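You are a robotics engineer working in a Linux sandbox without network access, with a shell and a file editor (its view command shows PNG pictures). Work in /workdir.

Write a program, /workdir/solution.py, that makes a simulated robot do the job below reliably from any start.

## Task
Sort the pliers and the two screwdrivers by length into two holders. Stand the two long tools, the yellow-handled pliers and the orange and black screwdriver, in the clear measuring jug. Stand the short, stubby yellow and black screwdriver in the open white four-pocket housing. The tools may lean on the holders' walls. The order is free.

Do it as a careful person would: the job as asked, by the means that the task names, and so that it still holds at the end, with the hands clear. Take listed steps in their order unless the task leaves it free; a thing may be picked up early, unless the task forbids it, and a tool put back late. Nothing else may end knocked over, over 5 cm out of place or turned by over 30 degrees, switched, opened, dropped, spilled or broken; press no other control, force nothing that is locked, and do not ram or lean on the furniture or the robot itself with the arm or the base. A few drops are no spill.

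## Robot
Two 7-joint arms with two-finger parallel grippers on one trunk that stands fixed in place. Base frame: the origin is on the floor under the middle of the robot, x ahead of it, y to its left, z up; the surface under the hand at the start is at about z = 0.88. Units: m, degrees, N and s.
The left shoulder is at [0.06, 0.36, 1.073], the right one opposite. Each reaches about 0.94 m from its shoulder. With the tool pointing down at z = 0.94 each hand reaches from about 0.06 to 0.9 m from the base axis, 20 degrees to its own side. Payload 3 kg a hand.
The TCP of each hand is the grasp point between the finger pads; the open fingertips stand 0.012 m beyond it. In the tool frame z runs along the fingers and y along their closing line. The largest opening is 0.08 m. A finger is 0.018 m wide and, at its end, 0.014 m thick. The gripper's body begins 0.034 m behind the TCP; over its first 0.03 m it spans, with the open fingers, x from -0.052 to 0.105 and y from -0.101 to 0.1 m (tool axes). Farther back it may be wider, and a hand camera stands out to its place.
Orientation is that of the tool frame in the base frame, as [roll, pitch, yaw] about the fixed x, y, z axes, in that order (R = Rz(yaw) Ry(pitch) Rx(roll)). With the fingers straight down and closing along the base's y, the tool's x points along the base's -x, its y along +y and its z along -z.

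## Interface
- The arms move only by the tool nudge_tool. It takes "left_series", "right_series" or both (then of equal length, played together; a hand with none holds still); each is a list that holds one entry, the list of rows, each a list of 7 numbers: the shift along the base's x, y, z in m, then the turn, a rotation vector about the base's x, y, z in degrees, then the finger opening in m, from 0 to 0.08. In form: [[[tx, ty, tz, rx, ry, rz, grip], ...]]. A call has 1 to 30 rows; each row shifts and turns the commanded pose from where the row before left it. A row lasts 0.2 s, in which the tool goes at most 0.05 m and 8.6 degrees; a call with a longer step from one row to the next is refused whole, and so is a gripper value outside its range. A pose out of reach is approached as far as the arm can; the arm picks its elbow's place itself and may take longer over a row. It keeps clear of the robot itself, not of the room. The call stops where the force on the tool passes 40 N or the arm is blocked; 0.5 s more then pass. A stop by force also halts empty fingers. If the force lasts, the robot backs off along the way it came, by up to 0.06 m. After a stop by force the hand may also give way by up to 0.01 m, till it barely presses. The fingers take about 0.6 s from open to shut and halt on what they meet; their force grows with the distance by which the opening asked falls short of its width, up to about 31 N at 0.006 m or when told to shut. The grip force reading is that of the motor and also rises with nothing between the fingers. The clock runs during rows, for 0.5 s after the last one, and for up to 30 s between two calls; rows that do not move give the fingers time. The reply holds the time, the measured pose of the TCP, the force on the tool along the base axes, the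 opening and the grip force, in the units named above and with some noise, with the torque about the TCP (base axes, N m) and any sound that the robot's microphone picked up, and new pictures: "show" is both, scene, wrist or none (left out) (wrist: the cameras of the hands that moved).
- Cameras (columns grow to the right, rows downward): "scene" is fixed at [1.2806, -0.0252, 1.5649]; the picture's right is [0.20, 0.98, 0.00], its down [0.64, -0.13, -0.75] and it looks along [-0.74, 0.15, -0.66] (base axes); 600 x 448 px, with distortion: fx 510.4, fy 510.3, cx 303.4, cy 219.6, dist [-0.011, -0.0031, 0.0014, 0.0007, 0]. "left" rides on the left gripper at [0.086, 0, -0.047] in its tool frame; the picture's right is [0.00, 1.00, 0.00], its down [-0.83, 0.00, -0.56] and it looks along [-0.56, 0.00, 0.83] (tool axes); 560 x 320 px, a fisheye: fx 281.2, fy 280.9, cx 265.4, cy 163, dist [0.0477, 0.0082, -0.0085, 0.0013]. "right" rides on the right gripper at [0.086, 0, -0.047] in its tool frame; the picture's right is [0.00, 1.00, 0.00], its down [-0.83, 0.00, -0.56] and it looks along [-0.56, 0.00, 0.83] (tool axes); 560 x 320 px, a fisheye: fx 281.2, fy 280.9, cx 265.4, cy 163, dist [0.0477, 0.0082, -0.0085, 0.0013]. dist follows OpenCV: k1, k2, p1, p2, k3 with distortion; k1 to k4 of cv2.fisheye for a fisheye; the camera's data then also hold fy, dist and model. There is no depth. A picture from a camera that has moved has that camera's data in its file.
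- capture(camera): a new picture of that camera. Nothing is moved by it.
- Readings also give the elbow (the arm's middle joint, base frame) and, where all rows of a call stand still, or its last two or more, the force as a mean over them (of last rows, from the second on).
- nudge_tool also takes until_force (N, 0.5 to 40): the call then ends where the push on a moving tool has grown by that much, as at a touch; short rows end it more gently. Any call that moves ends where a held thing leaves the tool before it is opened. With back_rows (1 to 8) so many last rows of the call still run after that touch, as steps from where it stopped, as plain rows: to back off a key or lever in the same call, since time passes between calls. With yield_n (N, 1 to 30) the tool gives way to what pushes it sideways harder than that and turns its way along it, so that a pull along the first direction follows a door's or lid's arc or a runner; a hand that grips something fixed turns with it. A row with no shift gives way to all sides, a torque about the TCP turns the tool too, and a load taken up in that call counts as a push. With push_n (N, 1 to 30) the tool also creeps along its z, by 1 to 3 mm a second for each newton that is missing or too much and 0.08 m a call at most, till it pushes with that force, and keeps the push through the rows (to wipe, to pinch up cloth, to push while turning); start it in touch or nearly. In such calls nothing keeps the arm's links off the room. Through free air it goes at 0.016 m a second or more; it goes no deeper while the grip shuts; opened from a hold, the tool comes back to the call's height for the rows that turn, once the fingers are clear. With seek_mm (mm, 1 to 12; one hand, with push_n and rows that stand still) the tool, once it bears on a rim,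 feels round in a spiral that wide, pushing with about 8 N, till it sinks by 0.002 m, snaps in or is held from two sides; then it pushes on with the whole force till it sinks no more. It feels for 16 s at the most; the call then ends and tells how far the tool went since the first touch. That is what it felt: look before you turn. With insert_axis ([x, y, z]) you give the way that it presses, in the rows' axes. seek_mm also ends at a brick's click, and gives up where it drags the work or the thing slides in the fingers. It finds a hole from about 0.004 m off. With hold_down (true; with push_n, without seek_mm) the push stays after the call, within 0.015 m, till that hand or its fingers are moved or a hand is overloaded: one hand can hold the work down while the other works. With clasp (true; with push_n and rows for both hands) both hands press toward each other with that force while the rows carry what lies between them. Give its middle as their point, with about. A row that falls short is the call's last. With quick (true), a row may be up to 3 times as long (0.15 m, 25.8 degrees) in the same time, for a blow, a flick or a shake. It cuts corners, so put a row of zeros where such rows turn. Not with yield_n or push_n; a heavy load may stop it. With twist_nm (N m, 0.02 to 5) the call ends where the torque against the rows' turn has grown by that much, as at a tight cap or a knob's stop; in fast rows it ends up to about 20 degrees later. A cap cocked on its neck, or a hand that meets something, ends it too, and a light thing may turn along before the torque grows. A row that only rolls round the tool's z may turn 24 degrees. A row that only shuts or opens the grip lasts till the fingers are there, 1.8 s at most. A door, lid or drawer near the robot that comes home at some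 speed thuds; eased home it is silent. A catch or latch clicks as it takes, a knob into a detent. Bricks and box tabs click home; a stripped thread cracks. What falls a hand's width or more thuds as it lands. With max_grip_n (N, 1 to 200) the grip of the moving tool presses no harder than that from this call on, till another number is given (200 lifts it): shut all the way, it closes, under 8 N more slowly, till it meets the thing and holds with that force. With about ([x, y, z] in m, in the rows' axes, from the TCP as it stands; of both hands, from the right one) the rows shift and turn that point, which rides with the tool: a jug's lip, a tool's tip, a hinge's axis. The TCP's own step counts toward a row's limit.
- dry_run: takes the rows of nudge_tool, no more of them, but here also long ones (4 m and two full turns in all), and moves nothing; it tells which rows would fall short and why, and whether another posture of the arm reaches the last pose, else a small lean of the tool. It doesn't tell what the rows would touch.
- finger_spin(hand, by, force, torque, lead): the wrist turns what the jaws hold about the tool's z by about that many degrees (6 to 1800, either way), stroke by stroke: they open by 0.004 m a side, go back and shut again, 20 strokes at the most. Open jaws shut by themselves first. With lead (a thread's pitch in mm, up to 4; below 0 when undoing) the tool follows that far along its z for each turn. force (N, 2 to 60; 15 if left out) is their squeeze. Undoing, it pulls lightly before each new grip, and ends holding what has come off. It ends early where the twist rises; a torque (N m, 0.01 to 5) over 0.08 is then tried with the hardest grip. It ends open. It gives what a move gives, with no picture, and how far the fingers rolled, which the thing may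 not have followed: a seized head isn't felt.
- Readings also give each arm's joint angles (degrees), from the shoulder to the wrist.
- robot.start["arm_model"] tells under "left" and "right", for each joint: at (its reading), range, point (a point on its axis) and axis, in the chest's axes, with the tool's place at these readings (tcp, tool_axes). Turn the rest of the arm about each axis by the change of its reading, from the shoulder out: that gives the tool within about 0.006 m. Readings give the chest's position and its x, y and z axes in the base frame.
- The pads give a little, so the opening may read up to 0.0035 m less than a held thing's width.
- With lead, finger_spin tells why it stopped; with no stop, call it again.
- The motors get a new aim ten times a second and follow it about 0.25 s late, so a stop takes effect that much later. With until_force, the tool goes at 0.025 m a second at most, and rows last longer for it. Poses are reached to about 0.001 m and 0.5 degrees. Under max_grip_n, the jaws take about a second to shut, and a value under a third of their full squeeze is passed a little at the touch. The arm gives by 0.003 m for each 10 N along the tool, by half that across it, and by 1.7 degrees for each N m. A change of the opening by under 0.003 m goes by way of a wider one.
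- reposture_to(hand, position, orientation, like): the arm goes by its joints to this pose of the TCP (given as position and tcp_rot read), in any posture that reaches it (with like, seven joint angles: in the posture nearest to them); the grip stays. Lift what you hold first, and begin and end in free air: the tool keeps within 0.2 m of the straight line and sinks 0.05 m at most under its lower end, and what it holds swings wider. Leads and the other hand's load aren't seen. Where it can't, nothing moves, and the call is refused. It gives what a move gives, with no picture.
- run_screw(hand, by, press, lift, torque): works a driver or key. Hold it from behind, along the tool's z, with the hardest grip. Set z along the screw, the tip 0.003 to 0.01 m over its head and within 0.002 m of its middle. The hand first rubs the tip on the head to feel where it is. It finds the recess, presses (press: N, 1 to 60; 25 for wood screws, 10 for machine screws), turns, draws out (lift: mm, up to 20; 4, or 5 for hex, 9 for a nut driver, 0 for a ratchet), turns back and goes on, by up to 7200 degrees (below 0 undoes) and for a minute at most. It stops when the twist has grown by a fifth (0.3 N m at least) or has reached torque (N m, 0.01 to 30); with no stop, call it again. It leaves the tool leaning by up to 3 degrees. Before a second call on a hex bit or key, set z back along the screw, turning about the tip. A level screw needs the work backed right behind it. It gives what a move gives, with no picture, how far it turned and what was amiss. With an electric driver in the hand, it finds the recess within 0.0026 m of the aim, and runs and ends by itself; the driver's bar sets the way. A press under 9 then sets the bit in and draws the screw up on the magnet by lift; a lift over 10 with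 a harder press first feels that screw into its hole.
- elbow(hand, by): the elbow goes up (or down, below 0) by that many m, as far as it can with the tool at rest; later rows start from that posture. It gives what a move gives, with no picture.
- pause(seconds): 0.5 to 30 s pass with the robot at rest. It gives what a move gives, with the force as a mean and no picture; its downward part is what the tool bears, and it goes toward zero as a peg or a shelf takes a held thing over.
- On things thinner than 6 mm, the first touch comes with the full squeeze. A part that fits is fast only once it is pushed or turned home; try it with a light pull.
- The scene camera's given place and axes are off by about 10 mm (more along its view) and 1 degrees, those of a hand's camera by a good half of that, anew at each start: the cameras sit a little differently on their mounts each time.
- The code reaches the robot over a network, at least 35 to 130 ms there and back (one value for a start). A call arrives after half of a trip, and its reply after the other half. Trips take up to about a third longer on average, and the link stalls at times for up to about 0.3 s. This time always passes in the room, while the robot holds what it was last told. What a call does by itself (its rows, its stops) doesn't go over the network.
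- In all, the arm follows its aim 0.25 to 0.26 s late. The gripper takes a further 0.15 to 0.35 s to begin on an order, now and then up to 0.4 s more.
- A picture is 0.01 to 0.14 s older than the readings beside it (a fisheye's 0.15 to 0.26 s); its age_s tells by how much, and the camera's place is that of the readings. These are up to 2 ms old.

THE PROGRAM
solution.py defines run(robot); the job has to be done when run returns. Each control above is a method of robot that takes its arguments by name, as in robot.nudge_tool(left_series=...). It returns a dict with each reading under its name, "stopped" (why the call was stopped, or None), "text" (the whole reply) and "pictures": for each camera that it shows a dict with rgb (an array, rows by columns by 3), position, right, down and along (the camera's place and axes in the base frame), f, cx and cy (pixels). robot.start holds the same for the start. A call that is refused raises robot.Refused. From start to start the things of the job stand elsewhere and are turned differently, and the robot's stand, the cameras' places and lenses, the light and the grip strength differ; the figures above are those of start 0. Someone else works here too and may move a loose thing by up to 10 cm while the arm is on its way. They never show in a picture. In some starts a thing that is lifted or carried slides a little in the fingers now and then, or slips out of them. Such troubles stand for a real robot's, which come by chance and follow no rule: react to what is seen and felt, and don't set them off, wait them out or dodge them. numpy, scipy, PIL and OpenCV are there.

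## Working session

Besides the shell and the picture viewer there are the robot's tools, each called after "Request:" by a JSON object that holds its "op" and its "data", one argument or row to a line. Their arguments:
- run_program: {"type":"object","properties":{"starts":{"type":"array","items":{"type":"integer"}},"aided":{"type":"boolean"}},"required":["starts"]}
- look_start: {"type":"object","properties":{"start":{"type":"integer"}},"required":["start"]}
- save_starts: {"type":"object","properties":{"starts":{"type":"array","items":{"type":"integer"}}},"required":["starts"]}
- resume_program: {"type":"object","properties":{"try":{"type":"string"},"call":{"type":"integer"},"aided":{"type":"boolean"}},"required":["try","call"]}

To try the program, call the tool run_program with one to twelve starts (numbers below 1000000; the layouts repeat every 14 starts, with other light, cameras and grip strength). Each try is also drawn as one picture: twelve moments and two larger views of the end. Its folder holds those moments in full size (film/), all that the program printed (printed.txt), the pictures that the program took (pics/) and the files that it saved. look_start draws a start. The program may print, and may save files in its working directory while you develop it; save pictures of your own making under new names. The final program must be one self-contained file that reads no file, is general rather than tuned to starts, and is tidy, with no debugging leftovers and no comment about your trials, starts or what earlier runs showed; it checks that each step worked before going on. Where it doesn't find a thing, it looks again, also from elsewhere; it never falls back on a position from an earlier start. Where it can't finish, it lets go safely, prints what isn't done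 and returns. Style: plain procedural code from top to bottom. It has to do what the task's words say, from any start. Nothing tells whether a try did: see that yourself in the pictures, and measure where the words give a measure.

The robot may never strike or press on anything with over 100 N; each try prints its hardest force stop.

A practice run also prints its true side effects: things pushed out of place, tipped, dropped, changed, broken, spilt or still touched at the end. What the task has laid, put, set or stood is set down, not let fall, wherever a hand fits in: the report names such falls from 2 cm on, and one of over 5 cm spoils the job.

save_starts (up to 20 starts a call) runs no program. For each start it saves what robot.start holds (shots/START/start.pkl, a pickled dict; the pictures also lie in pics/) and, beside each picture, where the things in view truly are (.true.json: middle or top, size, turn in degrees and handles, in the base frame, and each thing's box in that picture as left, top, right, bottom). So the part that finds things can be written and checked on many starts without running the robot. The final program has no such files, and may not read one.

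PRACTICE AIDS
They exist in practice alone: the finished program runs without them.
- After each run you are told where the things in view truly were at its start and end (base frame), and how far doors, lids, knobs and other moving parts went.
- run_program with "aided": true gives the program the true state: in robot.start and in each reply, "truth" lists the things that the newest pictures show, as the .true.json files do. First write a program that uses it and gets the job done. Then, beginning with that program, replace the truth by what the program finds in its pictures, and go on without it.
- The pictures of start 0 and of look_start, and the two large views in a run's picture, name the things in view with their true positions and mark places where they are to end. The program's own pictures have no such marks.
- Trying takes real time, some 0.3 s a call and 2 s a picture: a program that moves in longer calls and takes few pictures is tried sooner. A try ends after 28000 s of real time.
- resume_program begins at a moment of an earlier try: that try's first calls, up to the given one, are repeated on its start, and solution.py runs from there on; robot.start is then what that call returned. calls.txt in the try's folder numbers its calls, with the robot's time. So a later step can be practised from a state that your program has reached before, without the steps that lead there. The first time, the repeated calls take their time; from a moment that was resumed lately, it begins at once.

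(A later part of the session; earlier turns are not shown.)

```bash
cd /workdir; ls; ls src dev runs; cat src/00_head.py; cat src/10_camera.py
```

```text
dev
pics
runs
shots
solution.py
src
start0
dev:
base.py
cam.py
e1.py
e2.py
e3.py
e4.py
lab.py
m0.png
m1.png
m2.png
mont.py
mount_007_start20.pkl
mount_007_start21.pkl
mount_007_start22.pkl
mount_007_start23.pkl
mount_007_start24.pkl
mount_007_start25.pkl
mount_007_start26.pkl
mount_007_start27.pkl
mount_007_start28.pkl
mount_007_start29.pkl
mount_007_start30.pkl
mount_007_start31.pkl
t1.py
t2.py
t3.py
t4.py
tab.py

runs:
002_start1
003_start1
004_start11
005_start6
006_start3
007_start20
007_start21
007_start22
007_start23
007_start24
007_start25
007_start26
007_start27
007_start28
007_start29
007_start30
007_start31

src:
00_head.py
10_camera.py
20_find.py
"""Stand the pliers and the long screwdriver in the jug, and the stubby screwdriver in the housing."""
import cv2
import numpy as np
from scipy import ndimage
from scipy.optimize import least_squares
from scipy.spatial.transform import Rotation

X, Y, Z = np.eye(3)
TABLE = 0.88
BENCH = (0.34, 1.08, -0.62, 0.66)  # searched area: x from, x to, y from, y to
MOUNT = {name: np.zeros(6) for name in ("scene", "left", "right")}  # shift and turn of each camera from its given place
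RANDOM = np.random.default_rng(0)

# A tool's frame has its origin at the butt, x toward the tip and z up as it lies. Its outline lists
# (distance from the butt, offset to both sides, radius); its bands tell where it is painted or dark.
TOOLS = {
    "stubby screwdriver": dict(
        holder="housing", paint="yellow", length=0.095, width=0.036, lying=0.016, end_grip=0.02, middle_grip=0.024,
        outline=[(0, 0, 0.006), (0.003, 0, 0.012), (0.01, 0, 0.0175), (0.03, 0, 0.017), (0.042, 0, 0.0135),
                 (0.053, 0, 0.0135), (0.055, 0, 0.003), (0.095, 0, 0.003)],
        painted=[(0, 0.01), (0.042, 0.054)], dark=[(0.01, 0.042), (0.08, 0.095)]),
    "pliers": dict(
        holder="jug", paint="yellow", length=0.173, width=0.055, lying=0.008, end_grip=0.022, middle_grip=0.075,
        outline=[(0, 0.0205, 0.0055), (0.045, 0.0205, 0.0065), (0.06, 0.019, 0.0068), (0.08, 0.0165, 0.007),
                 (0.101, 0.0148, 0.0075), (0.104, 0.013, 0.004), (0.12, 0.006, 0.006), (0.158, 0.006, 0.006),
                 (0.173, 0.003, 0.004)],
        painted=[(0, 0.102)], dark=[]),
    "long screwdriver": dict(
        holder="jug", paint="orange", length=0.204, width=0.034, lying=0.0155, end_grip=0.028, middle_grip=0.05,
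        outline=[(0, 0, 0.006), (0.004, 0, 0.012), (0.014, 0, 0.0165), (0.058, 0, 0.016), (0.078, 0, 0.0125),
                 (0.102, 0, 0.0125), (0.105, 0, 0.003), (0.204, 0, 0.003)],
        painted=[(0, 0.016), (0.078, 0.104)], dark=[(0.016, 0.078), (0.189, 0.204)]),
}


# ---------------------------------------------------------------- geometry and pictures

def turn(axis, degrees):
    return Rotation.from_rotvec(np.radians(degrees) * np.asarray(axis, float)).as_matrix()


def unit(vectors):
    return vectors / (np.linalg.norm(vectors, axis=-1, keepdims=True) + 1e-12)


def compass(degrees):
    return np.array([np.cos(np.radians(degrees)), np.sin(np.radians(degrees)), 0.0])


def bearing(vector):
    return float(np.degrees(np.arctan2(vector[1], vector[0])))


def wrap(degrees):
    return (degrees + 180) % 360 - 180


def ramp(values, zero, one):
    return np.clip((values - zero) / (one - zero), 0, 1)


def around(point, reach):
    return point[0] - reach, point[0] + reach, point[1] - reach, point[1] + reach


def camera_pose(view):
    """Place and axes (rows: right, down, along) of a picture's camera, with its mount corrected."""
    axes = np.array([view["right"], view["down"], view["along"]])
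    mount = MOUNT[view["camera"]]
    return view["position"] + mount[:3] @ axes, Rotation.from_rotvec(mount[3:]).as_matrix() @ axes


def project(view, points):
    """Columns and rows of points in a picture; points beside or behind the camera fall far outside."""
    place, axes = camera_pose(view)
    x, y, z = np.moveaxis(((points - place) @ axes.T).astype(np.float32), -1, 0)
    k = view["dist"].astype(np.float32)
    if view["model"] == "fisheye":
        radius = np.hypot(x, y) + 1e-9
        angle = np.minimum(np.arctan2(radius, z), 1.4)
        a2 = angle * angle
        scale = angle * (1 + a2 * (k[0] + a2 * (k[1] + a2 * (k[2] + a2 * k[3])))) / radius
        u, v = x * scale, y * scale
    else:
        depth = np.maximum(z, 0.6 * np.hypot(x, y) + 1e-9)
        x, y = x / depth, y / depth
        r2 = x * x + y * y
        scale = 1 + r2 * (k[0] + r2 * (k[1] + r2 * k[4]))
        u = x * scale + 2 * k[2] * x * y + k[3] * (r2 + 2 * x * x)
        v = y * scale + k[2] * (r2 + 2 * y * y) + 2 * k[3] * x * y
    return u * np.float32(view["f"]) + np.float32(view["cx"]), v * np.float32(view["fy"]) + np.float32(view["cy"])


def sample(image, pixels):
    return cv2.remap(image, *pixels, cv2.INTER_LINEAR)


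def level_grid(area, height, step):
    """Points of a level plane; rows run along x and columns along y."""
    x, y = np.meshgrid(np.arange(area[0], area[1], step), np.arange(area[2], area[3], step), indexing="ij")
    return np.dstack([x, y, np.full_like(x, height)])


def box_corners(low, high):
    return np.array([[x, y, z] for x in (low[0], high[0]) for y in (low[1], high[1]) for z in (low[2], high[2])])


def make_view(picture, camera, hand=None):
    """Prepare a picture: take out the colour cast and mask the fingers of the hand (place, axes, opening)."""
    view = dict(picture, camera=camera)
    view["position"], view["dist"] = np.array(picture["position"]), np.array(picture["dist"])
    rgb = picture["rgb"].astype(np.float32) + 4
    cast = np.median((rgb / rgb.mean(axis=2, keepdims=True)).reshape(-1, 3), axis=0).astype(np.float32)
    rgb /= cast
    view["light"] = np.log(rgb.mean(axis=2))
    red, green, blue = np.moveaxis(rgb, 2, 0)
    view["yellow"] = ramp(1 - blue / green, 0.15, 0.42) * ramp(red / green, 0.9, 1.02) * ramp(red / green, 1.5, 1.35)
    view["orange"] = ramp(1 - green / red, 0.12, 0.33) * ramp(blue / green, 0.98, 0.86)
    view["dark"] = ramp(np.median(view["light"]) - view["light"], 0.05, 0.7) * ramp(blue / red, 0.5, 0.75)
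    view["clear"] = np.zeros(rgb.shape[:2], np.float32)
    view["clear"][2:-2, 2:-2] = 1
    if hand:
        place, axes, opening = hand
        pad = box_corners((-0.012, -0.002, -0.01), (0.012, 0.018, 0.014))
        knuckle = box_corners((-0.013, 0.008, -0.04), (0.013, 0.031, -0.02))
        for side in (1, -1):
            finger = (np.vstack([pad, knuckle]) + Y * opening / 2) * (1, side, 1)
            outline = np.column_stack(project(view, place + finger @ axes.T)).astype(np.int32)
            cv2.fillConvexPoly(view["clear"], cv2.convexHull(outline), 0)
    return view


def calibrate(views):
    """Correct the cameras' mounts so that the sight lines to features seen in several pictures meet."""
    step = 0.0013
    grid = level_grid((BENCH[0], BENCH[1] + 0.15, *BENCH[2:]), TABLE + 0.03, step)
    sift, features = cv2.SIFT_create(contrastThreshold=0.02), []
    for view in views:
        pixels = project(view, grid)
        image = np.clip((sample(view["light"], pixels) - np.median(view["light"])) * 90 + 140, 0, 255).astype(np.uint8)
        mask = cv2.erode((sample(view["clear"], pixels) > 0.9).astype(np.uint8), np.ones((9, 9)))
        found = {point.pt: cv2.KeyPoint(*point.pt, point.size, 0, point.response, point.octave)
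                 for point in sift.detect(image, mask) if point.size < 12}
        found, looks = sift.compute(image, list(found.values()))
        if len(found) > 10:
            spots = grid[0, 0] + step * np.array([(point.pt[1], point.pt[0], 0) for point in found])
            place, axes = camera_pose(view)
            features.append((view, spots, unit((spots - place) @ axes.T), unit(looks)))
    pairs = []
    for index, (view_a, spots_a, rays_a, looks_a) in enumerate(features):
        for view_b, spots_b, rays_b, looks_b in features[:index]:
            if np.linalg.norm(view_a["position"] - view_b["position"]) < 0.05:
                continue
            likeness = looks_a @ looks_b.T - (np.linalg.norm(spots_a[:, None] - spots_b, axis=2) > 0.07)
            partner = likeness.argmax(axis=1)
            second, first = np.sort(likeness, axis=1)[:, -2:].T
            good = (likeness.argmax(axis=0)[partner] == np.arange(len(partner))) & (first > 0.88)
            good &= 1 - first < 0.6 * (1 - second)
            if good.sum() > 3:
                pairs.append((view_a, rays_a[good], view_b, rays_b[partner[good]]))

    def misses(mounts):
        MOUNT.update(zip(MOUNT, mounts.reshape(-1, 6)))
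        result = [mounts / np.tile([0.01, 0.01, 0.01, 0.02, 0.02, 0.02], 3) * 0.2]
        for view_a, rays_a, view_b, rays_b in pairs:
            (place_a, axes_a), (place_b, axes_b) = camera_pose(view_a), camera_pose(view_b)
            a, b, base = rays_a @ axes_a, rays_b @ axes_b, place_b - place_a
            normal_a, normal_b = np.cross(base, a), np.cross(base, b)
            spread = np.sqrt((normal_a ** 2 + normal_b ** 2).sum(axis=1))
            result.append(view_a["f"] * (normal_a * b).sum(axis=1) / spread)
        return np.concatenate(result)

    mounts = np.concatenate(list(MOUNT.values()))
    for tolerance in (4.0, 1.2, 0.4):
        mounts = least_squares(misses, mounts, loss="cauchy", f_scale=tolerance, x_scale=0.01, max_nfev=12).x
    return int((np.abs(misses(mounts)[18:]) < 0.6).sum())
```

```bash
cd /workdir; cat src/20_find.py; cat dev/lab.py; cat dev/base.py; cat dev/t4.py; cat dev/mont.py
```

```text
# ---------------------------------------------------------------- finding things

def optimise(score, spread, rounds=12, count=100):
    """Offsets, drawn at first with the given spread about zero, that make a batched score largest."""
    centre, spread = np.zeros(len(spread)), np.array(spread, float)
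    shape, best = np.diag(spread), (-np.inf, centre)
    for _ in range(rounds):
        trials = centre + RANDOM.normal(size=(count, len(shape))) @ shape
        trials[0], trials[1] = centre, best[1]
        scores = score(trials)
        elite = trials[np.argsort(-scores)[:count // 8]]
        best = float(scores.max()), elite[0]
        centre = elite.mean(axis=0)
        shape = np.vstack([(elite - centre) / np.sqrt(len(elite)), 0.45 * shape])
    return best


def template_peaks(layers, area, step, angles, count):
    """Best (x, y, yaw) of a flat template. A layer is (field, points, weights); complex ones hold doubled directions."""
    best, best_yaw = -np.inf, 0
    for yaw in angles:
        total = 0
        for field, points, weights in layers:
            cells = np.rint(points[:, :2] @ turn(Z, yaw)[:2, :2].T / step).astype(int)
            half = np.abs(cells).max()
            kernel = np.zeros((2 * half + 1,) * 2, complex)
            directed = np.iscomplexobj(field)
            np.add.at(kernel, tuple((cells + half).T), weights * (np.exp(2j * np.radians(yaw)) if directed else 1))
            for part in (np.real, np.imag) if directed else (np.real,):
                total = total + cv2.filter2D(part(field).astype(np.float32), -1, part(kernel).astype(np.float32),
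                                             borderType=cv2.BORDER_CONSTANT)
        best_yaw, best = np.where(total > best, yaw, best_yaw), np.maximum(total, best)
    peaks = np.argwhere(best == ndimage.maximum_filter(best, int(0.04 / step)))
    peaks = peaks[np.argsort(-best[tuple(peaks.T)])[:count]]
    return [(area[0] + row * step, area[2] + column * step, float(best_yaw[row, column])) for row, column in peaks]


def tool_stations(tool, step):
    """Centres and radii of cross-sections along a tool, in its own frame."""
    along, offset, radius = np.array(tool["outline"]).T
    s = np.arange(step / 2, tool["length"], step)
    sides = (1, -1) if offset.any() else (1,)
    centres = np.vstack([np.column_stack([s, side * np.interp(s, along, offset), 0 * s]) for side in sides])
    return centres, np.tile(np.interp(s, along, radius), len(sides))


def tool_probes(tool):
    """Points on and just beside a tool: centre, step across and toward the eye, and weights for paint and darkness."""
    centres, radii = tool_stations(tool, 0.002 if tool["dark"] else 0.004)
    painted, dark = (np.any([(centres[:, 0] > a) & (centres[:, 0] < b) for a, b in bands + [(0, 0)]], axis=0)
                     for bands in (tool["painted"], tool["dark"]))
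    bordering = np.convolve(painted, np.ones(5), "same") > 0
    probes = []
    for centre, radius, is_painted, is_dark, borders in zip(centres, radii, painted, dark, bordering):
        if not (borders or is_dark):
            continue
        for share in (-0.72, 0, 0.72):
            probes.append([*centre, share * radius, np.sqrt(1 - share ** 2) * radius,
                           1 if is_painted else -0.6 * borders, is_dark])
        for side in (-1, 1):
            probes.append([*centre, side * (radius + 0.003), 0, -0.75 * is_painted, -0.75 * is_dark])
        if centre[0] == centres[0, 0]:
            probes += [[*(centre - X * back), across, 0, -0.6, 0] for back in (0.003, 0.005) for across in (-0.003, 0, 0.003)]
    probes = np.array(probes)
    probes[:, 5:] /= np.maximum(np.maximum(probes[:, 5:], 0).sum(axis=0), 1)
    return probes


def tool_match(views, name, butts, frames):
    """How well each pose of a tool explains the pictures: about 0.8 where it is, about 0 elsewhere."""
    tool = TOOLS[name]
    probes = tool_probes(tool)
    centres = butts[:, None] + probes[:, :3] @ frames.transpose(0, 2, 1)
    axis, total, seen = frames[:, :, 0], 0, 0
    for view in views:
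        across = unit(np.cross(axis, camera_pose(view)[0] - butts))
        toward = np.cross(across, axis)
        pixels = project(view, centres + probes[:, 3:4] * across[:, None] + probes[:, 4:5] * toward[:, None])
        clear = sample(view["clear"], pixels)
        paint, dark = (sample(view[tool["paint"]], pixels) * clear) @ probes[:, 5], (sample(view["dark"], pixels) * clear) @ probes[:, 6]
        total = total + (paint * (0.7 + 0.5 * np.clip(dark, 0, 0.7)) if tool["dark"] else paint)
        seen = seen + clear @ np.maximum(probes[:, 5], 0)
    return total / np.maximum(seen, 0.6)


def best_views(views, point, count):
    """The views that show a point nearest, leaving out those that do not show it."""
    showing = [view for view in views if sample(view["clear"], project(view, point[None, None]))[0, 0] > 0.5]
    return sorted(showing, key=lambda view: np.linalg.norm(view["position"] - point) / view["f"])[:count] or views[:1]


def fit_tool(views, name, pose, shifts, turns, pivot, basis=np.eye(3), rounds=12):
    """Refine a tool's pose (butt, frame) by shifts along and turns about the basis' axes through a pivot."""
    def moved(offsets):
        turned = Rotation.from_rotvec(offsets[:, 3:] @ basis.T, degrees=True).as_matrix()
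        return pivot + offsets[:, :3] @ basis.T + turned @ (pose[0] - pivot), turned @ pose[1]

    score, offset = optimise(lambda offsets: tool_match(views, name, *moved(offsets)), [*shifts, *turns], rounds)
    butts, frames = moved(offset[None])
    return score, (butts[0], frames[0])


def find_lying_tool(views, name, area, raised=0.0):
    """Score and pose of a tool that lies on the bench, or on something about so much higher."""
    tool, step = TOOLS[name], 0.003
    height = TABLE + tool["lying"] + raised
    grid, paint, seen = level_grid(area, height + 0.005, step), 0, 0
    for view in views:
        pixels = project(view, grid)
        clear = sample(view["clear"], pixels)
        paint, seen = paint + sample(view[tool["paint"]], pixels) * clear, seen + clear
    probes = tool_probes(tool)
    middle = tool["painted"][-1][1] / 2
    layer = paint / np.maximum(seen, 1), probes[:, :3] + probes[:, 3:4] * Y - middle * X, probes[:, 5]
    fits = []
    for x, y, yaw in template_peaks([layer], area, step, range(0, 360, 10), 3):
        pivot = np.array([x, y, height])
        near = best_views(views, pivot, 5)
        for guess in (yaw, yaw + 180):
            pose = pivot - middle * compass(guess), turn(Z, guess)
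            fits.append((*fit_tool(near, name, pose, (0.004, 0.004, raised and 0.012), (0, raised and 12, 6), pivot, pose[1], 3), near))
    _, pose, near = max(fits, key=lambda fit: fit[0])
    return fit_tool(near, name, pose, (0.003, 0.002, raised and 0.008), (0, raised and 8, 3), pose[0] + middle * pose[1][:, 0], pose[1])


def edge_field(views, area, height, step, kind):
    """Mean over the views of the edges in a level plane, as complex directions.

    "line": any edge, by its doubled angle; "ridge": bright lines, likewise; "step": edges with their sign.
    """
    grid, total, seen = level_grid(area, height, step), 0, 0
    for view in views:
        pixels = project(view, grid)
        clear = cv2.erode(np.floor(sample(view["clear"], pixels) + 0.01), np.ones((7, 7)))
        light = cv2.GaussianBlur(sample(view["light"], pixels), (0, 0), max(0.0012 / step, 0.6))
        gx, gy = np.gradient(light * np.float32(0.002 / step))
        if kind == "ridge":
            (gxx, gxy), gyy = np.gradient(gx), np.gradient(gy, axis=1)
            field, floor = (gyy - gxx - 2j * gxy) * np.float32(0.002 / step), 0.03
        elif kind == "line":
            field, floor = (gx + 1j * gy) ** 2, 0.012 ** 2
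        else:
            field, floor = gx + 1j * gy, 0.04
        total, seen = total + clear * field / (np.abs(field) + floor), seen + clear
    return total / (seen + 1)


def holder_outlines(name):
    """A holder's level edges in its own frame: (height, kind of edge, points, directions across the edge)."""
    def straight(start, end):
        points = np.linspace(start, end, int(np.linalg.norm(np.subtract(end, start)) / 0.003))
        return np.column_stack([points, np.full(len(points), bearing(np.subtract(end, start)) + 90)])

    def ring(radius):
        angle = np.linspace(-np.pi, np.pi, 90, endpoint=False)
        points = radius(angle) * np.exp(1j * angle)
        across = np.angle(np.roll(points, -1) - np.roll(points, 1), deg=True) + 90
        return np.column_stack([points.real, points.imag, across])

    if name == "housing":
        a, b = 0.0985, 0.0355
        rim = [straight((-a, s * b), (a, s * b)) for s in (1, -1)] + [straight((s * a, -b), (s * a, b)) for s in (1, -1)]
        dividers = [straight((x, -0.025), (x, 0.025)) for x in (-0.0485, 0, 0.0485)]
        return [(TABLE + 0.049, "ridge", np.vstack(rim)), (TABLE + 0.03, "ridge", np.vstack(dividers))]
    rim = ring(lambda angle: 0.0585 + 0.0115 * ramp(np.abs(angle), 2.3, np.pi) ** 2)
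    handle = [straight((0.064, side), (0.09, side)) for side in (0.009, -0.009)]
    base = [ring(lambda angle, r=r: r)[::2] for r in (0.038, 0.041, 0.046)]
    return [(TABLE + 0.144, "line", np.vstack([rim, *handle])), (TABLE + 0.003, "line", np.vstack(base))]


def fit_holder(views, name, guess, reach=0.004):
    """Score and (x, y, yaw) of a holder close to a guess."""
    area, step, layers = around(guess, 0.13), 0.001, []
    for height, kind, edges in holder_outlines(name):
        field = edge_field(views, area, height, step, kind)
        layers.append((cv2.GaussianBlur(np.dstack([field.real, field.imag]).astype(np.float32), (0, 0), 1.0), edges))

    def score(offsets):
        x, y, yaw = (offsets + guess).T[:, :, None]
        parts = []
        for field, edges in layers:
            points = (edges[:, 0] + 1j * edges[:, 1]) * np.exp(1j * np.radians(yaw)) + (x - area[0]) + 1j * (y - area[2])
            found = sample(field, (np.float32(points.imag / step), np.float32(points.real / step)))
            doubled = 2 * np.radians(edges[:, 2] + yaw)
            parts.append((found[..., 0] * np.cos(doubled) + found[..., 1] * np.sin(doubled)).mean(axis=1))
        return np.mean(parts, axis=0)

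    value, offset = optimise(score, (reach, reach, 4 if name == "housing" else 0), 8)
    if name == "jug":
        turns = offset + np.arange(0, 360, 5)[:, None] * Z
        guess = guess + turns[score(turns).argmax()]
        value, offset = optimise(score, (0.001, 0.001, 4), 6)
    return value, guess + offset


def find_holder(views, name, area):
    """Score and (x, y, yaw) of the housing or the jug; the jug's yaw points to its handle."""
    step, layers = 0.0025, []
    for height, kind, edges in holder_outlines(name):
        field = edge_field(views, area, height, step, kind)
        layers.append((ndimage.gaussian_filter(field, 0.6), edges, np.exp(2j * np.radians(edges[:, 2])) / len(edges)))
    angles = range(0, 180, 4) if name == "housing" else range(0, 360, 45)
    fits = [fit_holder(best_views(views, np.array([x, y, TABLE + 0.03]), 8), name, np.array([x, y, yaw]))
            for x, y, yaw in template_peaks(layers, area, step, angles, 3)]
    return sorted(fits, key=lambda fit: -fit[0])
import glob,pickle,sys,time,json
import numpy as np,cv2
sys.path.insert(0,'/workdir/dev')
from mont import mont
np.set_printoptions(precision=4,suppress=True,linewidth=170)
for f in sorted(glob.glob('/workdir/src/*.py')): exec(compile(open(f).read(),f,'exec'))
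def load(run,calib=True):
    L=pickle.load(open(f'/workdir/runs/{run}/log.pkl','rb'))
    for k in MOUNT: MOUNT[k]=np.zeros(6)
    if calib:
        try: MOUNT.update(pickle.load(open(f'/workdir/dev/mount_{run}.pkl','rb')))
        except FileNotFoundError: pass
    V=[];T={}
    for e in L:
        c=e['cam'];hand=None
        if c!='scene':
            if 'state' in e:
                s=e['state'];hand=(np.array(s[c+'_position']),Rotation.from_euler('xyz',s[c+'_tcp_rot'],degrees=True).as_matrix(),s[c+'_grip_width'])
            else: hand=(e['pic']['position']+[0.086,0,-0.047],np.diag([-1.,1,-1]),0.08)
        v=make_view(e['pic'],c,hand);v['tag']=e['tag'];v['hand']=hand;v['truth']=e['truth'];V.append(v)
        for t in e['truth'] or []:
            n=t['name']
            if n in('battery module','knurled terminal nut'): n+=str(round(t['centre'][1],1))
            T.setdefault(n,t)
    return V,T
RUNS=[f'007_start{s}' for s in range(20,32)]
import pickle, time
import numpy as np, cv2
from scipy.spatial.transform import Rotation as Rot
np.set_printoptions(precision=4, suppress=True, linewidth=150)
DOWN = np.diag([-1., 1., -1.])
def rot(axis, deg): return Rot.from_rotvec(np.radians(deg) * np.asarray(axis, float)).as_matrix()
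X, Y, Z = np.eye(3)
S = {}
LOG = []
def pose(h):
    return np.array(S['r'][h + '_position']), Rot.from_euler('xyz', S['r'][h + '_tcp_rot'], degrees=True).as_matrix()
def note(r):
    S['r'] = {**S.get('r', {}), **r}
    return r
def rows_to(p0, R0, p1, R1, g, step=0.04, turn=8.0):
    rv = Rot.from_matrix(R1 @ R0.T).as_rotvec(degrees=True)
    n = int(max(1, np.ceil(np.linalg.norm(p1 - p0) / step), np.ceil(np.linalg.norm(rv) / turn)))
    return [[*((p1 - p0) / n).tolist(), *(rv / n).tolist(), g]] * n
def move(robot, h, p, R, g, step=0.04, turn=8.0, **kw):
    p0, R0 = pose(h)
    rows = rows_to(p0, R0, np.array(p, float), R, g, step, turn)
    for i in range(0, len(rows), 30):
        r = note(robot.nudge_tool(**{h + '_series': [rows[i:i + 30]]}, **kw))
        if r['stopped']:
            break
    p1, R1 = pose(h)
    print(h, 'at', p1, 'err', p1 - p, round(float(np.degrees(Rot.from_matrix(R1 @ R.T).magnitude())), 2), r.get(h + '_joint angles'), 'F', r.get(h + '_ft_force'), r.get(h + '_moment'), 'w', r.get(h + '_grip_width'), r.get(h + '_finger_force'), 't', r['time_s'])
    return r
def snap(robot, cam, tag=''):
    r = robot.capture(camera=cam)
    LOG.append(dict(tag=tag, cam=cam, pic=r['pictures'][cam], state={k: v for k, v in S['r'].items() if k not in ('pictures', 'text', 'truth', 'arm_model')}, truth=r.get('truth')))
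    return r
def dump():
    pickle.dump(LOG, open('log.pkl', 'wb'))
def truth(r, name):
    T = r['truth']
    if isinstance(T, dict): T = T['things']
    for t in T:
        if t['name'] == name: return t
def hand_R(psi, phi): return rot(Z, psi) @ rot(Y, -phi) @ np.diag([1., -1., -1.])
CMD = {}
def init(robot):
    note(robot.start)
    for h in ('left', 'right'):
        CMD[h] = dict(p=pose(h)[0], psi=180., phi=0., g=0.08, R=pose(h)[1])
def go(robot, h, p=None, psi=None, phi=None, g=None, step=0.04, turn=8.0, hold=0, quiet=False, **kw):
    c = CMD[h]
    p = c['p'] if p is None else np.array(p, float)
    psi = c['psi'] if psi is None else psi
    phi = c['phi'] if phi is None else phi
    g = c['g'] if g is None else g
    n = int(max(1, np.ceil(np.linalg.norm(p - c['p']) / step), np.ceil(np.hypot(psi - c['psi'], phi - c['phi']) / turn)))
    rows, R0 = [], c['R']
    for k in range(1, n + 1):
        R1 = hand_R(c['psi'] + (psi - c['psi']) * k / n, c['phi'] + (phi - c['phi']) * k / n)
        rows.append([*((p - c['p']) / n).tolist(), *Rot.from_matrix(R1 @ R0.T).as_rotvec(degrees=True).tolist(), g]); R0 = R1
    rows += [[0, 0, 0, 0, 0, 0, g]] * hold
    for i in range(0, len(rows), 30):
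        r = note(robot.nudge_tool(**{h + '_series': [rows[i:i + 30]]}, **kw))
        if r['stopped']:
            break
    p1, R1 = pose(h)
    c.update(p=p, psi=psi, phi=phi, g=g, R=R0)
    if r['stopped']: c.update(p=p1, R=R1)
    elif np.linalg.norm(p1 - p) > 0.008: print('SHORT', p1 - p, r['text'][-300:]); dump(); raise SystemExit
    extra = [l[:60] for l in r['text'].split('\n') if not l.startswith(('left', 'right', 'chest', 'time'))]
    if not quiet: print(h[0], p1, 'e', np.round((p1 - p) * 1000, 1), round(float(np.degrees(Rot.from_matrix(R1 @ R0.T).magnitude())), 1), [round(a) for a in r.get(h + '_joint angles')], 'F', r.get(h + '_ft_force'), r.get(h + '_moment'), 'w', r.get(h + '_grip_width'), r.get(h + '_finger_force'), *extra)
    return r
def u(deg): return np.array([np.cos(np.radians(deg)), np.sin(np.radians(deg)), 0.])
def look_at(robot, h, eye, target, psi_ref=180):
    d = np.array(target, float) - eye
    psi = np.degrees(np.arctan2(d[1], d[0])) + 180
    psi = psi_ref + (psi - psi_ref + 180) % 360 - 180
    phi = 34.2 - np.degrees(np.arctan2(np.hypot(d[0], d[1]), -d[2]))
    go(robot, h, np.array(eye) - hand_R(psi, phi) @ [0.086, 0, -0.047], psi, phi)

def dry(robot, h, wps):
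    c = CMD[h]; p0, a0, b0 = c['p'], c['psi'], c['phi']; rows = []
    for p, a, b in wps:
        p = np.array(p, float)
        if a != a0: rows.append([*(p - p0).tolist(), 0, 0, a - a0, 0.08]); p0 = p
        if b != b0 or a == a0: rows.append([*(p - p0).tolist(), *(-(b - b0) * u(a + 90)).tolist(), 0.08])
        p0, a0, b0 = p, a, b
    r = robot.dry_run(**{h + '_series': [rows]})
    print('DRY', r['text'])
    return r
exec(open('/workdir/dev/lab.py').read())
for run in RUNS:
    V,T=load(run);V=[v for v in V if v['tag']=='survey'];out=[run[-2:]];t0=time.time()
    if 't' in sys.argv[1]:
      for n,tn in(('stubby screwdriver',)*2,('pliers',)*2,('long screwdriver','cross screwdriver')):
        s,(b,F)=find_lying_tool(V,n,BENCH);t=T[tn]
        e=turn(Z,t['yaw']).T@(b+F[:,0]*TOOLS[n]['length']/2-t['centre'])*1000
        out.append(f"{n[:3]} {s:.2f} {e[0]:5.1f} {e[1]:5.1f} {wrap(bearing(F[:,0])-t['yaw']):5.1f} |")
    if 'h' in sys.argv[1]:
      for n in('housing','jug'):
        f=find_holder(V,n,BENCH);s,p=f[0];t=T[n];e=(p[:2]-t['top'][:2])*1000;a=wrap(p[2]-t['yaw']) if n=='jug' else wrap(2*(p[2]-t['yaw']))/2
        out.append(f"{n[:3]} {s:.2f} ({f[1][0]:.2f}) {e[0]:5.1f} {e[1]:5.1f} {a:6.1f} |")
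    print(*out,round(time.time()-t0,1))
import pickle,sys,cv2,numpy as np
def mont(ims,cols,out='/workdir/dev/m0.png',rgb=True):
    h=max(i.shape[0] for i in ims);w=max(i.shape[1] for i in ims)
    M=np.zeros((h*((len(ims)+cols-1)//cols),w*cols,3),np.uint8)
    for k,i in enumerate(ims):
        if i.ndim==2: i=np.dstack([i]*3)
        M[k//cols*h:k//cols*h+i.shape[0],k%cols*w:k%cols*w+i.shape[1]]=i
    cv2.imwrite(out,M[:,:,::-1] if rgb else M)
if __name__=='__main__':
    L=pickle.load(open(sys.argv[1]+'/log.pkl','rb'))
    idx=[int(a) for a in sys.argv[3:]] or range(len(L))
    ims=[]
    for k in idx:
        im=np.ascontiguousarray(L[k]['pic']['rgb']).copy()
        cv2.putText(im,f"{k} {L[k]['tag']}",(4,14),0,0.5,(0,255,255),1);ims.append(im)
    mont(ims,int(sys.argv[2]))
```

View /workdir/start0/pics/000_scene.png

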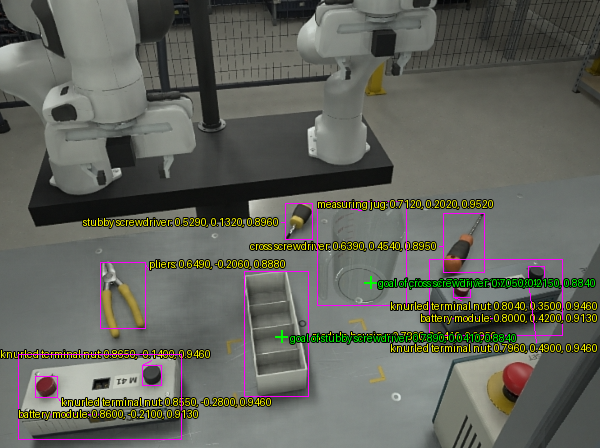

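```bash
cd /workdir; cat dev/e3.py; cat dev/e4.py; ls runs/005_start6 runs/003_start1 runs/007_start20; cat runs/005_start6/printed.txt | head -80
```

```text
def run(robot):
    init(robot)
    T = {t['name']: t for t in robot.start['truth']}
    dry(robot, 'right', [([0.6, -0.3, 1.2], 180, 0), ([0.6, -0.3, 1.2], 0, 0), ([0.6, -0.3, 1.1], 0, 0)])
    dry(robot, 'right', [([0.6, -0.3, 1.2], 180, 0), ([1.1, -0.3, 1.2], 180, 0)])
    dry(robot, 'right', [([0.55, -0.32, 1.15], 367, 0), ([0.55, -0.32, 0.97], 367, 45), ([0.55, -0.32, 0.9], 367, 45)])
    dry(robot, 'right', [([0.52, 0.2, 1.16], 180, 0)])
    def upd(r):
        T.update({t['name']: t for t in r['truth']})
    def show(r, name):
        for t in r['truth']:
            if t['name'] == name: print('   T', t['centre'], t['yaw'], t['tilt'], t['foot_top_z'], t['handles'])
    for name, h, o, L, back in [('pliers', 'right', 'left', 0.173, 0.024), ('stubby screwdriver', 'left', 'right', 0.095, 0.019)]:
        sy = 0.36 if h == 'left' else -0.36
        go(robot, o, [0.45, -sy, 1.25], 180, 0, 0.08, quiet=True)
        for k in range(3):
            t = T[name]; d = u(t['yaw'])
            psi = (t['yaw'] - 60) % 360 + 60 if h == 'right' else (t['yaw'] + 70) % 360 - 70
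            g = np.array(t['centre']) - d * (L / 2 - back)
            if name == 'pliers': g += u(t['yaw'] + 90) * 0.008
            g[2] = 0.896
            dry(robot, h, [([g[0], g[1], 1.15], psi, 0), (g + [0, 0, 0.07], psi, 45), (g, psi, 45)])
            go(robot, h, [g[0], g[1], 1.15], psi, 0, quiet=True)
            go(robot, h, g + [0, 0, 0.07], psi, 45)
            go(robot, h, g, step=0.01, until_force=6)
            upd(snap(robot, h, 'at'))
            if T[name]['centre'] == t['centre']: break
            print('moved')
        go(robot, h, g=0.0, hold=3)
        show(snap(robot, h, 'shut'), name)
        go(robot, h, g + [0, 0, 0.1], step=0.02, hold=15)
        show(snap(robot, h, 'lifted'), name)
        go(robot, h, [g[0], g[1], 1.22], psi, 0)
        show(snap(robot, h, 'hub'), name)
        jug = np.array(T['jug']['top']); hs = np.array(T['housing']['top']); hy = T['housing']['yaw']
        target = hs + u(hy) * 0.0735 if name.startswith('stubby') else jug
        az = np.degrees(np.arctan2(target[1] - sy, target[0] - 0.06))
        go(robot, h, None, az + 180, 0)
        top = 0.93 if name.startswith('stubby') else 1.025
        go(robot, h, [*target[:2], top + 0.02 + L - back], None, -45, hold=5)
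        look_at(robot, o, target + [-0.1, -sy, 0.25], target + [0, 0, 0.1])
        show(snap(robot, h, 'over'), name); snap(robot, o, 'over')
        go(robot, h, [*target[:2], 0.884 + L - back - 0.008], step=0.01, until_force=3)
        show(snap(robot, o, 'down'), name)
        go(robot, h, g=S['r'][h + '_grip_width'] + 0.012, hold=4)
        show(snap(robot, o, 'open'), name)
        go(robot, h, CMD[h]['p'] + [0, 0, 0.04] - u(az) * 0.04, step=0.01)
        r = go(robot, h, CMD[h]['p'] + [0, 0, 0.12] - u(az) * 0.1)
        show(snap(robot, o, 'gone'), name)
        go(robot, h, [0.5, sy, 1.25], 180, 0, 0.08, quiet=True)
    dump()
def run(robot):
    init(robot)
    for c in ('scene', 'left', 'right'):
        LOG.append(dict(tag='start', cam=c, pic=robot.start['pictures'][c], truth=robot.start['truth']))
    VIEWS = [(0.56, 0.10, 1.20, 0, 0), (0.68, 0.02, 1.18, 50, 5), (0.76, 0.20, 1.18, 0, -5), (0.68, 0.22, 1.18, -85, 15), (0.64, 0.38, 1.20, 80, 25), (0.45, 0.42, 1.22, 0, 0)]
    for h, s in (('left', 1), ('right', -1)):
        go(robot, h, [0.45, s * 0.42, 1.22], 180, 0, quiet=True)
    for h, s in (('left', 1), ('right', -1)):
        for x, y, z, a, b in VIEWS:
            go(robot, h, [x, s * y, z], 180 + s * a, b, hold=1, quiet=True)
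            snap(robot, h, 'survey')
    snap(robot, 'scene', 'survey')
    dump()
runs/003_start1:
calls.txt
film
film.png
log.pkl
pics
printed.txt
solution.py

runs/005_start6:
calls.txt
film
film.png
log.pkl
pics
printed.txt
solution.py

runs/007_start20:
calls.txt
film
film.png
log.pkl
pics
printed.txt
solution.py
DRY right hand would fall short: row 2, 3 (row 2: joint 7 at its end (1 is at the shoulder); short by 0.0 m and 20.0 degrees; another posture of the arm reaches the last pose)
DRY right hand would fall short: row 2 (row 2: the arm is stretched; short by 0.317 m and 0.0 degrees; no clear posture reaches the last pose from here)
DRY every row is in reach
DRY right hand would fall short: row 1 (row 1: the arm would meet the other arm; short by 0.107 m and 0.0 degrees; no clear posture reaches the last pose from here)
DRY every row is in reach
r [ 0.6141 -0.3785  0.966 ] e [0.2 0.3 0. ] 0.3 [-13, 30, 2, 94, 24, 95, 31] F [-0.4, 0.1, 0.0] [-0.02, -0.01, 0.02] w 0.0799 0.0
r [ 0.6137 -0.3789  0.8972] e [-0.2 -0.1  1.2] 0.2 [-13, 35, 2, 95, 24, 88, 28] F [-0.5, 0.1, 0.6] [-0.02, 0.01, 0.02] w 0.0799 0.0
r [ 0.6137 -0.379   0.8968] e [-0.2 -0.2  0.8] 0.2 [-13, 35, 2, 95, 24, 88, 28] F [0.6, -0.3, 0.4] [-0.02, 0.01, 0.01] w 0.0546 19.6
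   T [0.578, -0.327, 0.888] 131.0 1 [0.878, 0.897] [[0.599, -0.363, 0.887]]
r [ 0.6147 -0.3782  0.997 ] e [0.8 0.6 1. ] 0.1 [-13, 28, 2, 92, 24, 98, 32] F [0.4, -0.2, -2.3] [-0.08, -0.04, -0.01] w 0.0546 20.1
   T [0.583, -0.331, 0.961] 131.0 26 [0.915, 1.006] [[0.601, -0.363, 0.978]]
r [ 0.6121 -0.3813  1.2207] e [-1.8 -2.5  0.7] 0.1 [-5, -2, 3, 98, 0, 83, 46] F [-0.1, 0.6, -2.3] [-0.02, -0.01, -0.01] w 0.0546 20.2
   T [0.609, -0.365, 1.155] 130.0 71 [1.071, 1.24] [[0.612, -0.38, 1.193]]
r [ 0.6146 -0.3787  1.2202] e [0.7 0.1 0.2] 0.3 [-4, -1, 2, 98, 0, 83, -34] F [-0.2, 0.4, -2.7] [0.02, -0.02, 0.0] w 0.0546 19.9
r [0.7914 0.1087 1.1919] e [ 1.4  0.7 -2.1] 0.2 [26, 41, 11, 59, -10, 36, 4] F [-0.5, 0.6, -1.4] [-0.03, 0.04, -0.02] w 0.0543 19.8
l [0.716  0.3715 1.1429] e [-0.1 -2.5 -0.1] 0.3 [7, 16, -19, 93, 41, 75, -98] F [-0.3, 0.0, 0.8] [0.02, -0.03, 0.02] w 0.0799 0.0
   T [0.819, 0.135, 1.134] 33.0 116 [1.053, 1.216] [[0.808, 0.119, 1.171]]
r [0.7894 0.1069 1.1166] e [-0.6 -1.1 91.6] 0.2 [26, 41, 10, 69, -11, 25, 6] F [0.6, -0.2, -0.7] [-0.03, 0.02, 0.02] w 0.0543 19.2 stopped in row 9 (right hand): the force on the tool changed
   T [0.818, 0.135, 1.06] 33.0 118 [0.979, 1.14] [[0.807, 0.118, 1.095]]
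r [0.7898 0.1078 1.1166] e [0.4 0.9 0. ] 0.3 [26, 41, 10, 69, -11, 25, 6] F [-0.3, 0.4, -0.1] [0.01, -0.01, -0.01] w 0.0663 0.0
   T [0.758, 0.087, 0.929] 50.0 149 [0.877, 0.981] [[0.741, 0.055, 0.948]]
r [0.7547 0.0853 1.1552] e [-1.  -0.  -1.4] 0.3 [24, 30, 11, 82, -10, 23, 6] F [-0.3, -0.1, 0.0] [-0.03, 0.03, 0.01] w 0.0663 0.1
r [0.6722 0.0339 1.2753] e [ 0.7  2.6 -1.3] 0.3 [20, 8, 14, 96, -4, 30, 2] F [0.3, 0.4, -0.1] [0.01, 0.02, -0.01] w 0.0663 0.2
   T [0.757, 0.088, 0.928] 50.0 149 [0.877, 0.98] [[0.74, 0.056, 0.948]]
DRY every row is in reach
l [ 0.4985 -0.087   0.9651] e [-0.6 -2.6 -0.9] 0.6 [56, 33, 1, 90, -38, 84, -47] F [1.1, -1.0, 0.2] [0.01, 0.03, 0.01] w 0.0799 0.2
l [ 0.4976 -0.0864  0.8947] e [-1.5 -2.  -1.3] 0.7 [56, 38, 1, 91, -39, 79, -43] F [0.3, 0.3, 1.0] [-0.04, -0.06, -0.03] w 0.0799 0.0
l [ 0.4979 -0.0864  0.895 ] e [-1.2 -2.  -1. ] 0.1 [56, 39, 1, 91, -39, 80, -43] F [-0.3, -0.2, 3.0] [0.02, 0.02, 0.01] w 0.0355 20.2
   T [0.512, -0.059, 0.896] 63.0 0 [0.88, 0.913] [[0.5, -0.082, 0.896]]
l [ 0.5003 -0.0871  0.9933] e [ 1.2 -2.7 -2.7] 0.2 [56, 32, 1, 88, -38, 88, -49] F [0.3, 0.8, -0.1] [-0.03, 0.01, 0.04] w 0.0355 19.7
   T [0.514, -0.06, 0.995] 63.0 0 [0.978, 1.011] [[0.503, -0.083, 0.994]]
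l [ 0.5016 -0.0875  1.22  ] e [ 2.5 -3.1  0. ] 0.2 [40, 13, 7, 79, -2, 87, -71] F [0.2, 0.5, -0.6] [0.03, 0.02, 0.02] w 0.0342 19.9
   T [0.511, -0.069, 1.197] 62.0 45 [1.15, 1.244] [[0.503, -0.085, 1.215]]
l [ 0.4989 -0.0876  1.2181] e [-0.2 -3.2 -1.9] 0.5 [44, 13, 2, 80, -1, 86, 8] F [0.4, 0.3, -0.8] [-0.05, 0.0, 0.0] w 0.0342 20.2
l [ 0.6579 -0.1021  1.0213] e [-0.7 -1.9 -4.7] 0.3 [40, 27, -2, 108, 2, 0, -1] F [0.3, -0.3, -0.6] [-0.01, 0.0, -0.01] w 0.034 19.7
r [ 0.5859 -0.367   1.1427] e [ 1.2 -0.8 -0.3] 0.2 [27, -10, -36, 122, 31, 66, -96] F [0.7, 0.1, 0.1] [0.05, 0.01, -0.02] w 0.08 0.1
   T [0.659, -0.103, 0.991] 91.0 90 [0.943, 1.038] [[0.66, -0.104, 1.016]]
l [ 0.6581 -0.1014  0.9621] e [-0.5 -1.2 10.1] 0.4 [39, 33, -1, 108, 2, -6, -1] F [0.1, 0.1, 0.0] [-0.01, -0.03, 0.0] w 0.034 20.0 stopped in row 8 (left hand): the force on the tool changed 
   T [0.66, -0.102, 0.932] 89.0 90 [0.884, 0.979] [[0.66, -0.103, 0.957]]
l [ 0.6578 -0.1023  0.9623] e [-0.3 -0.9  0.2] 0.3 [38, 33, 0, 108, 2, -6, -2] F [-0.1, 0.7, -0.5] [0.01, 0.01, -0.01] w 0.0459 0.0
   T [0.657, -0.088, 0.921] -59.0 111 [0.868, 0.974] [[0.65, -0.076, 0.943]]
l [ 0.626  -0.0787  1.0029] e [-0.4 -1.7  0.8] 0.3 [39, 23, -1, 118, 2, -6, -2] F [0.4, 0.0, -0.7] [0.02, -0.01, 0.0] w 0.0459 0.0
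l [ 0.5496 -0.0176  1.1227] e [ 2.5 -1.5  0.6] 0.3 [40, -3, -2, 134, -1, 4, 1] F [0.9, 0.0, -1.4] [0.03, 0.02, 0.03] w 0.0459 0.0
   T [0.657, -0.088, 0.921] -59.0 111 [0.868, 0.974] [[0.65, -0.076, 0.943]]
```

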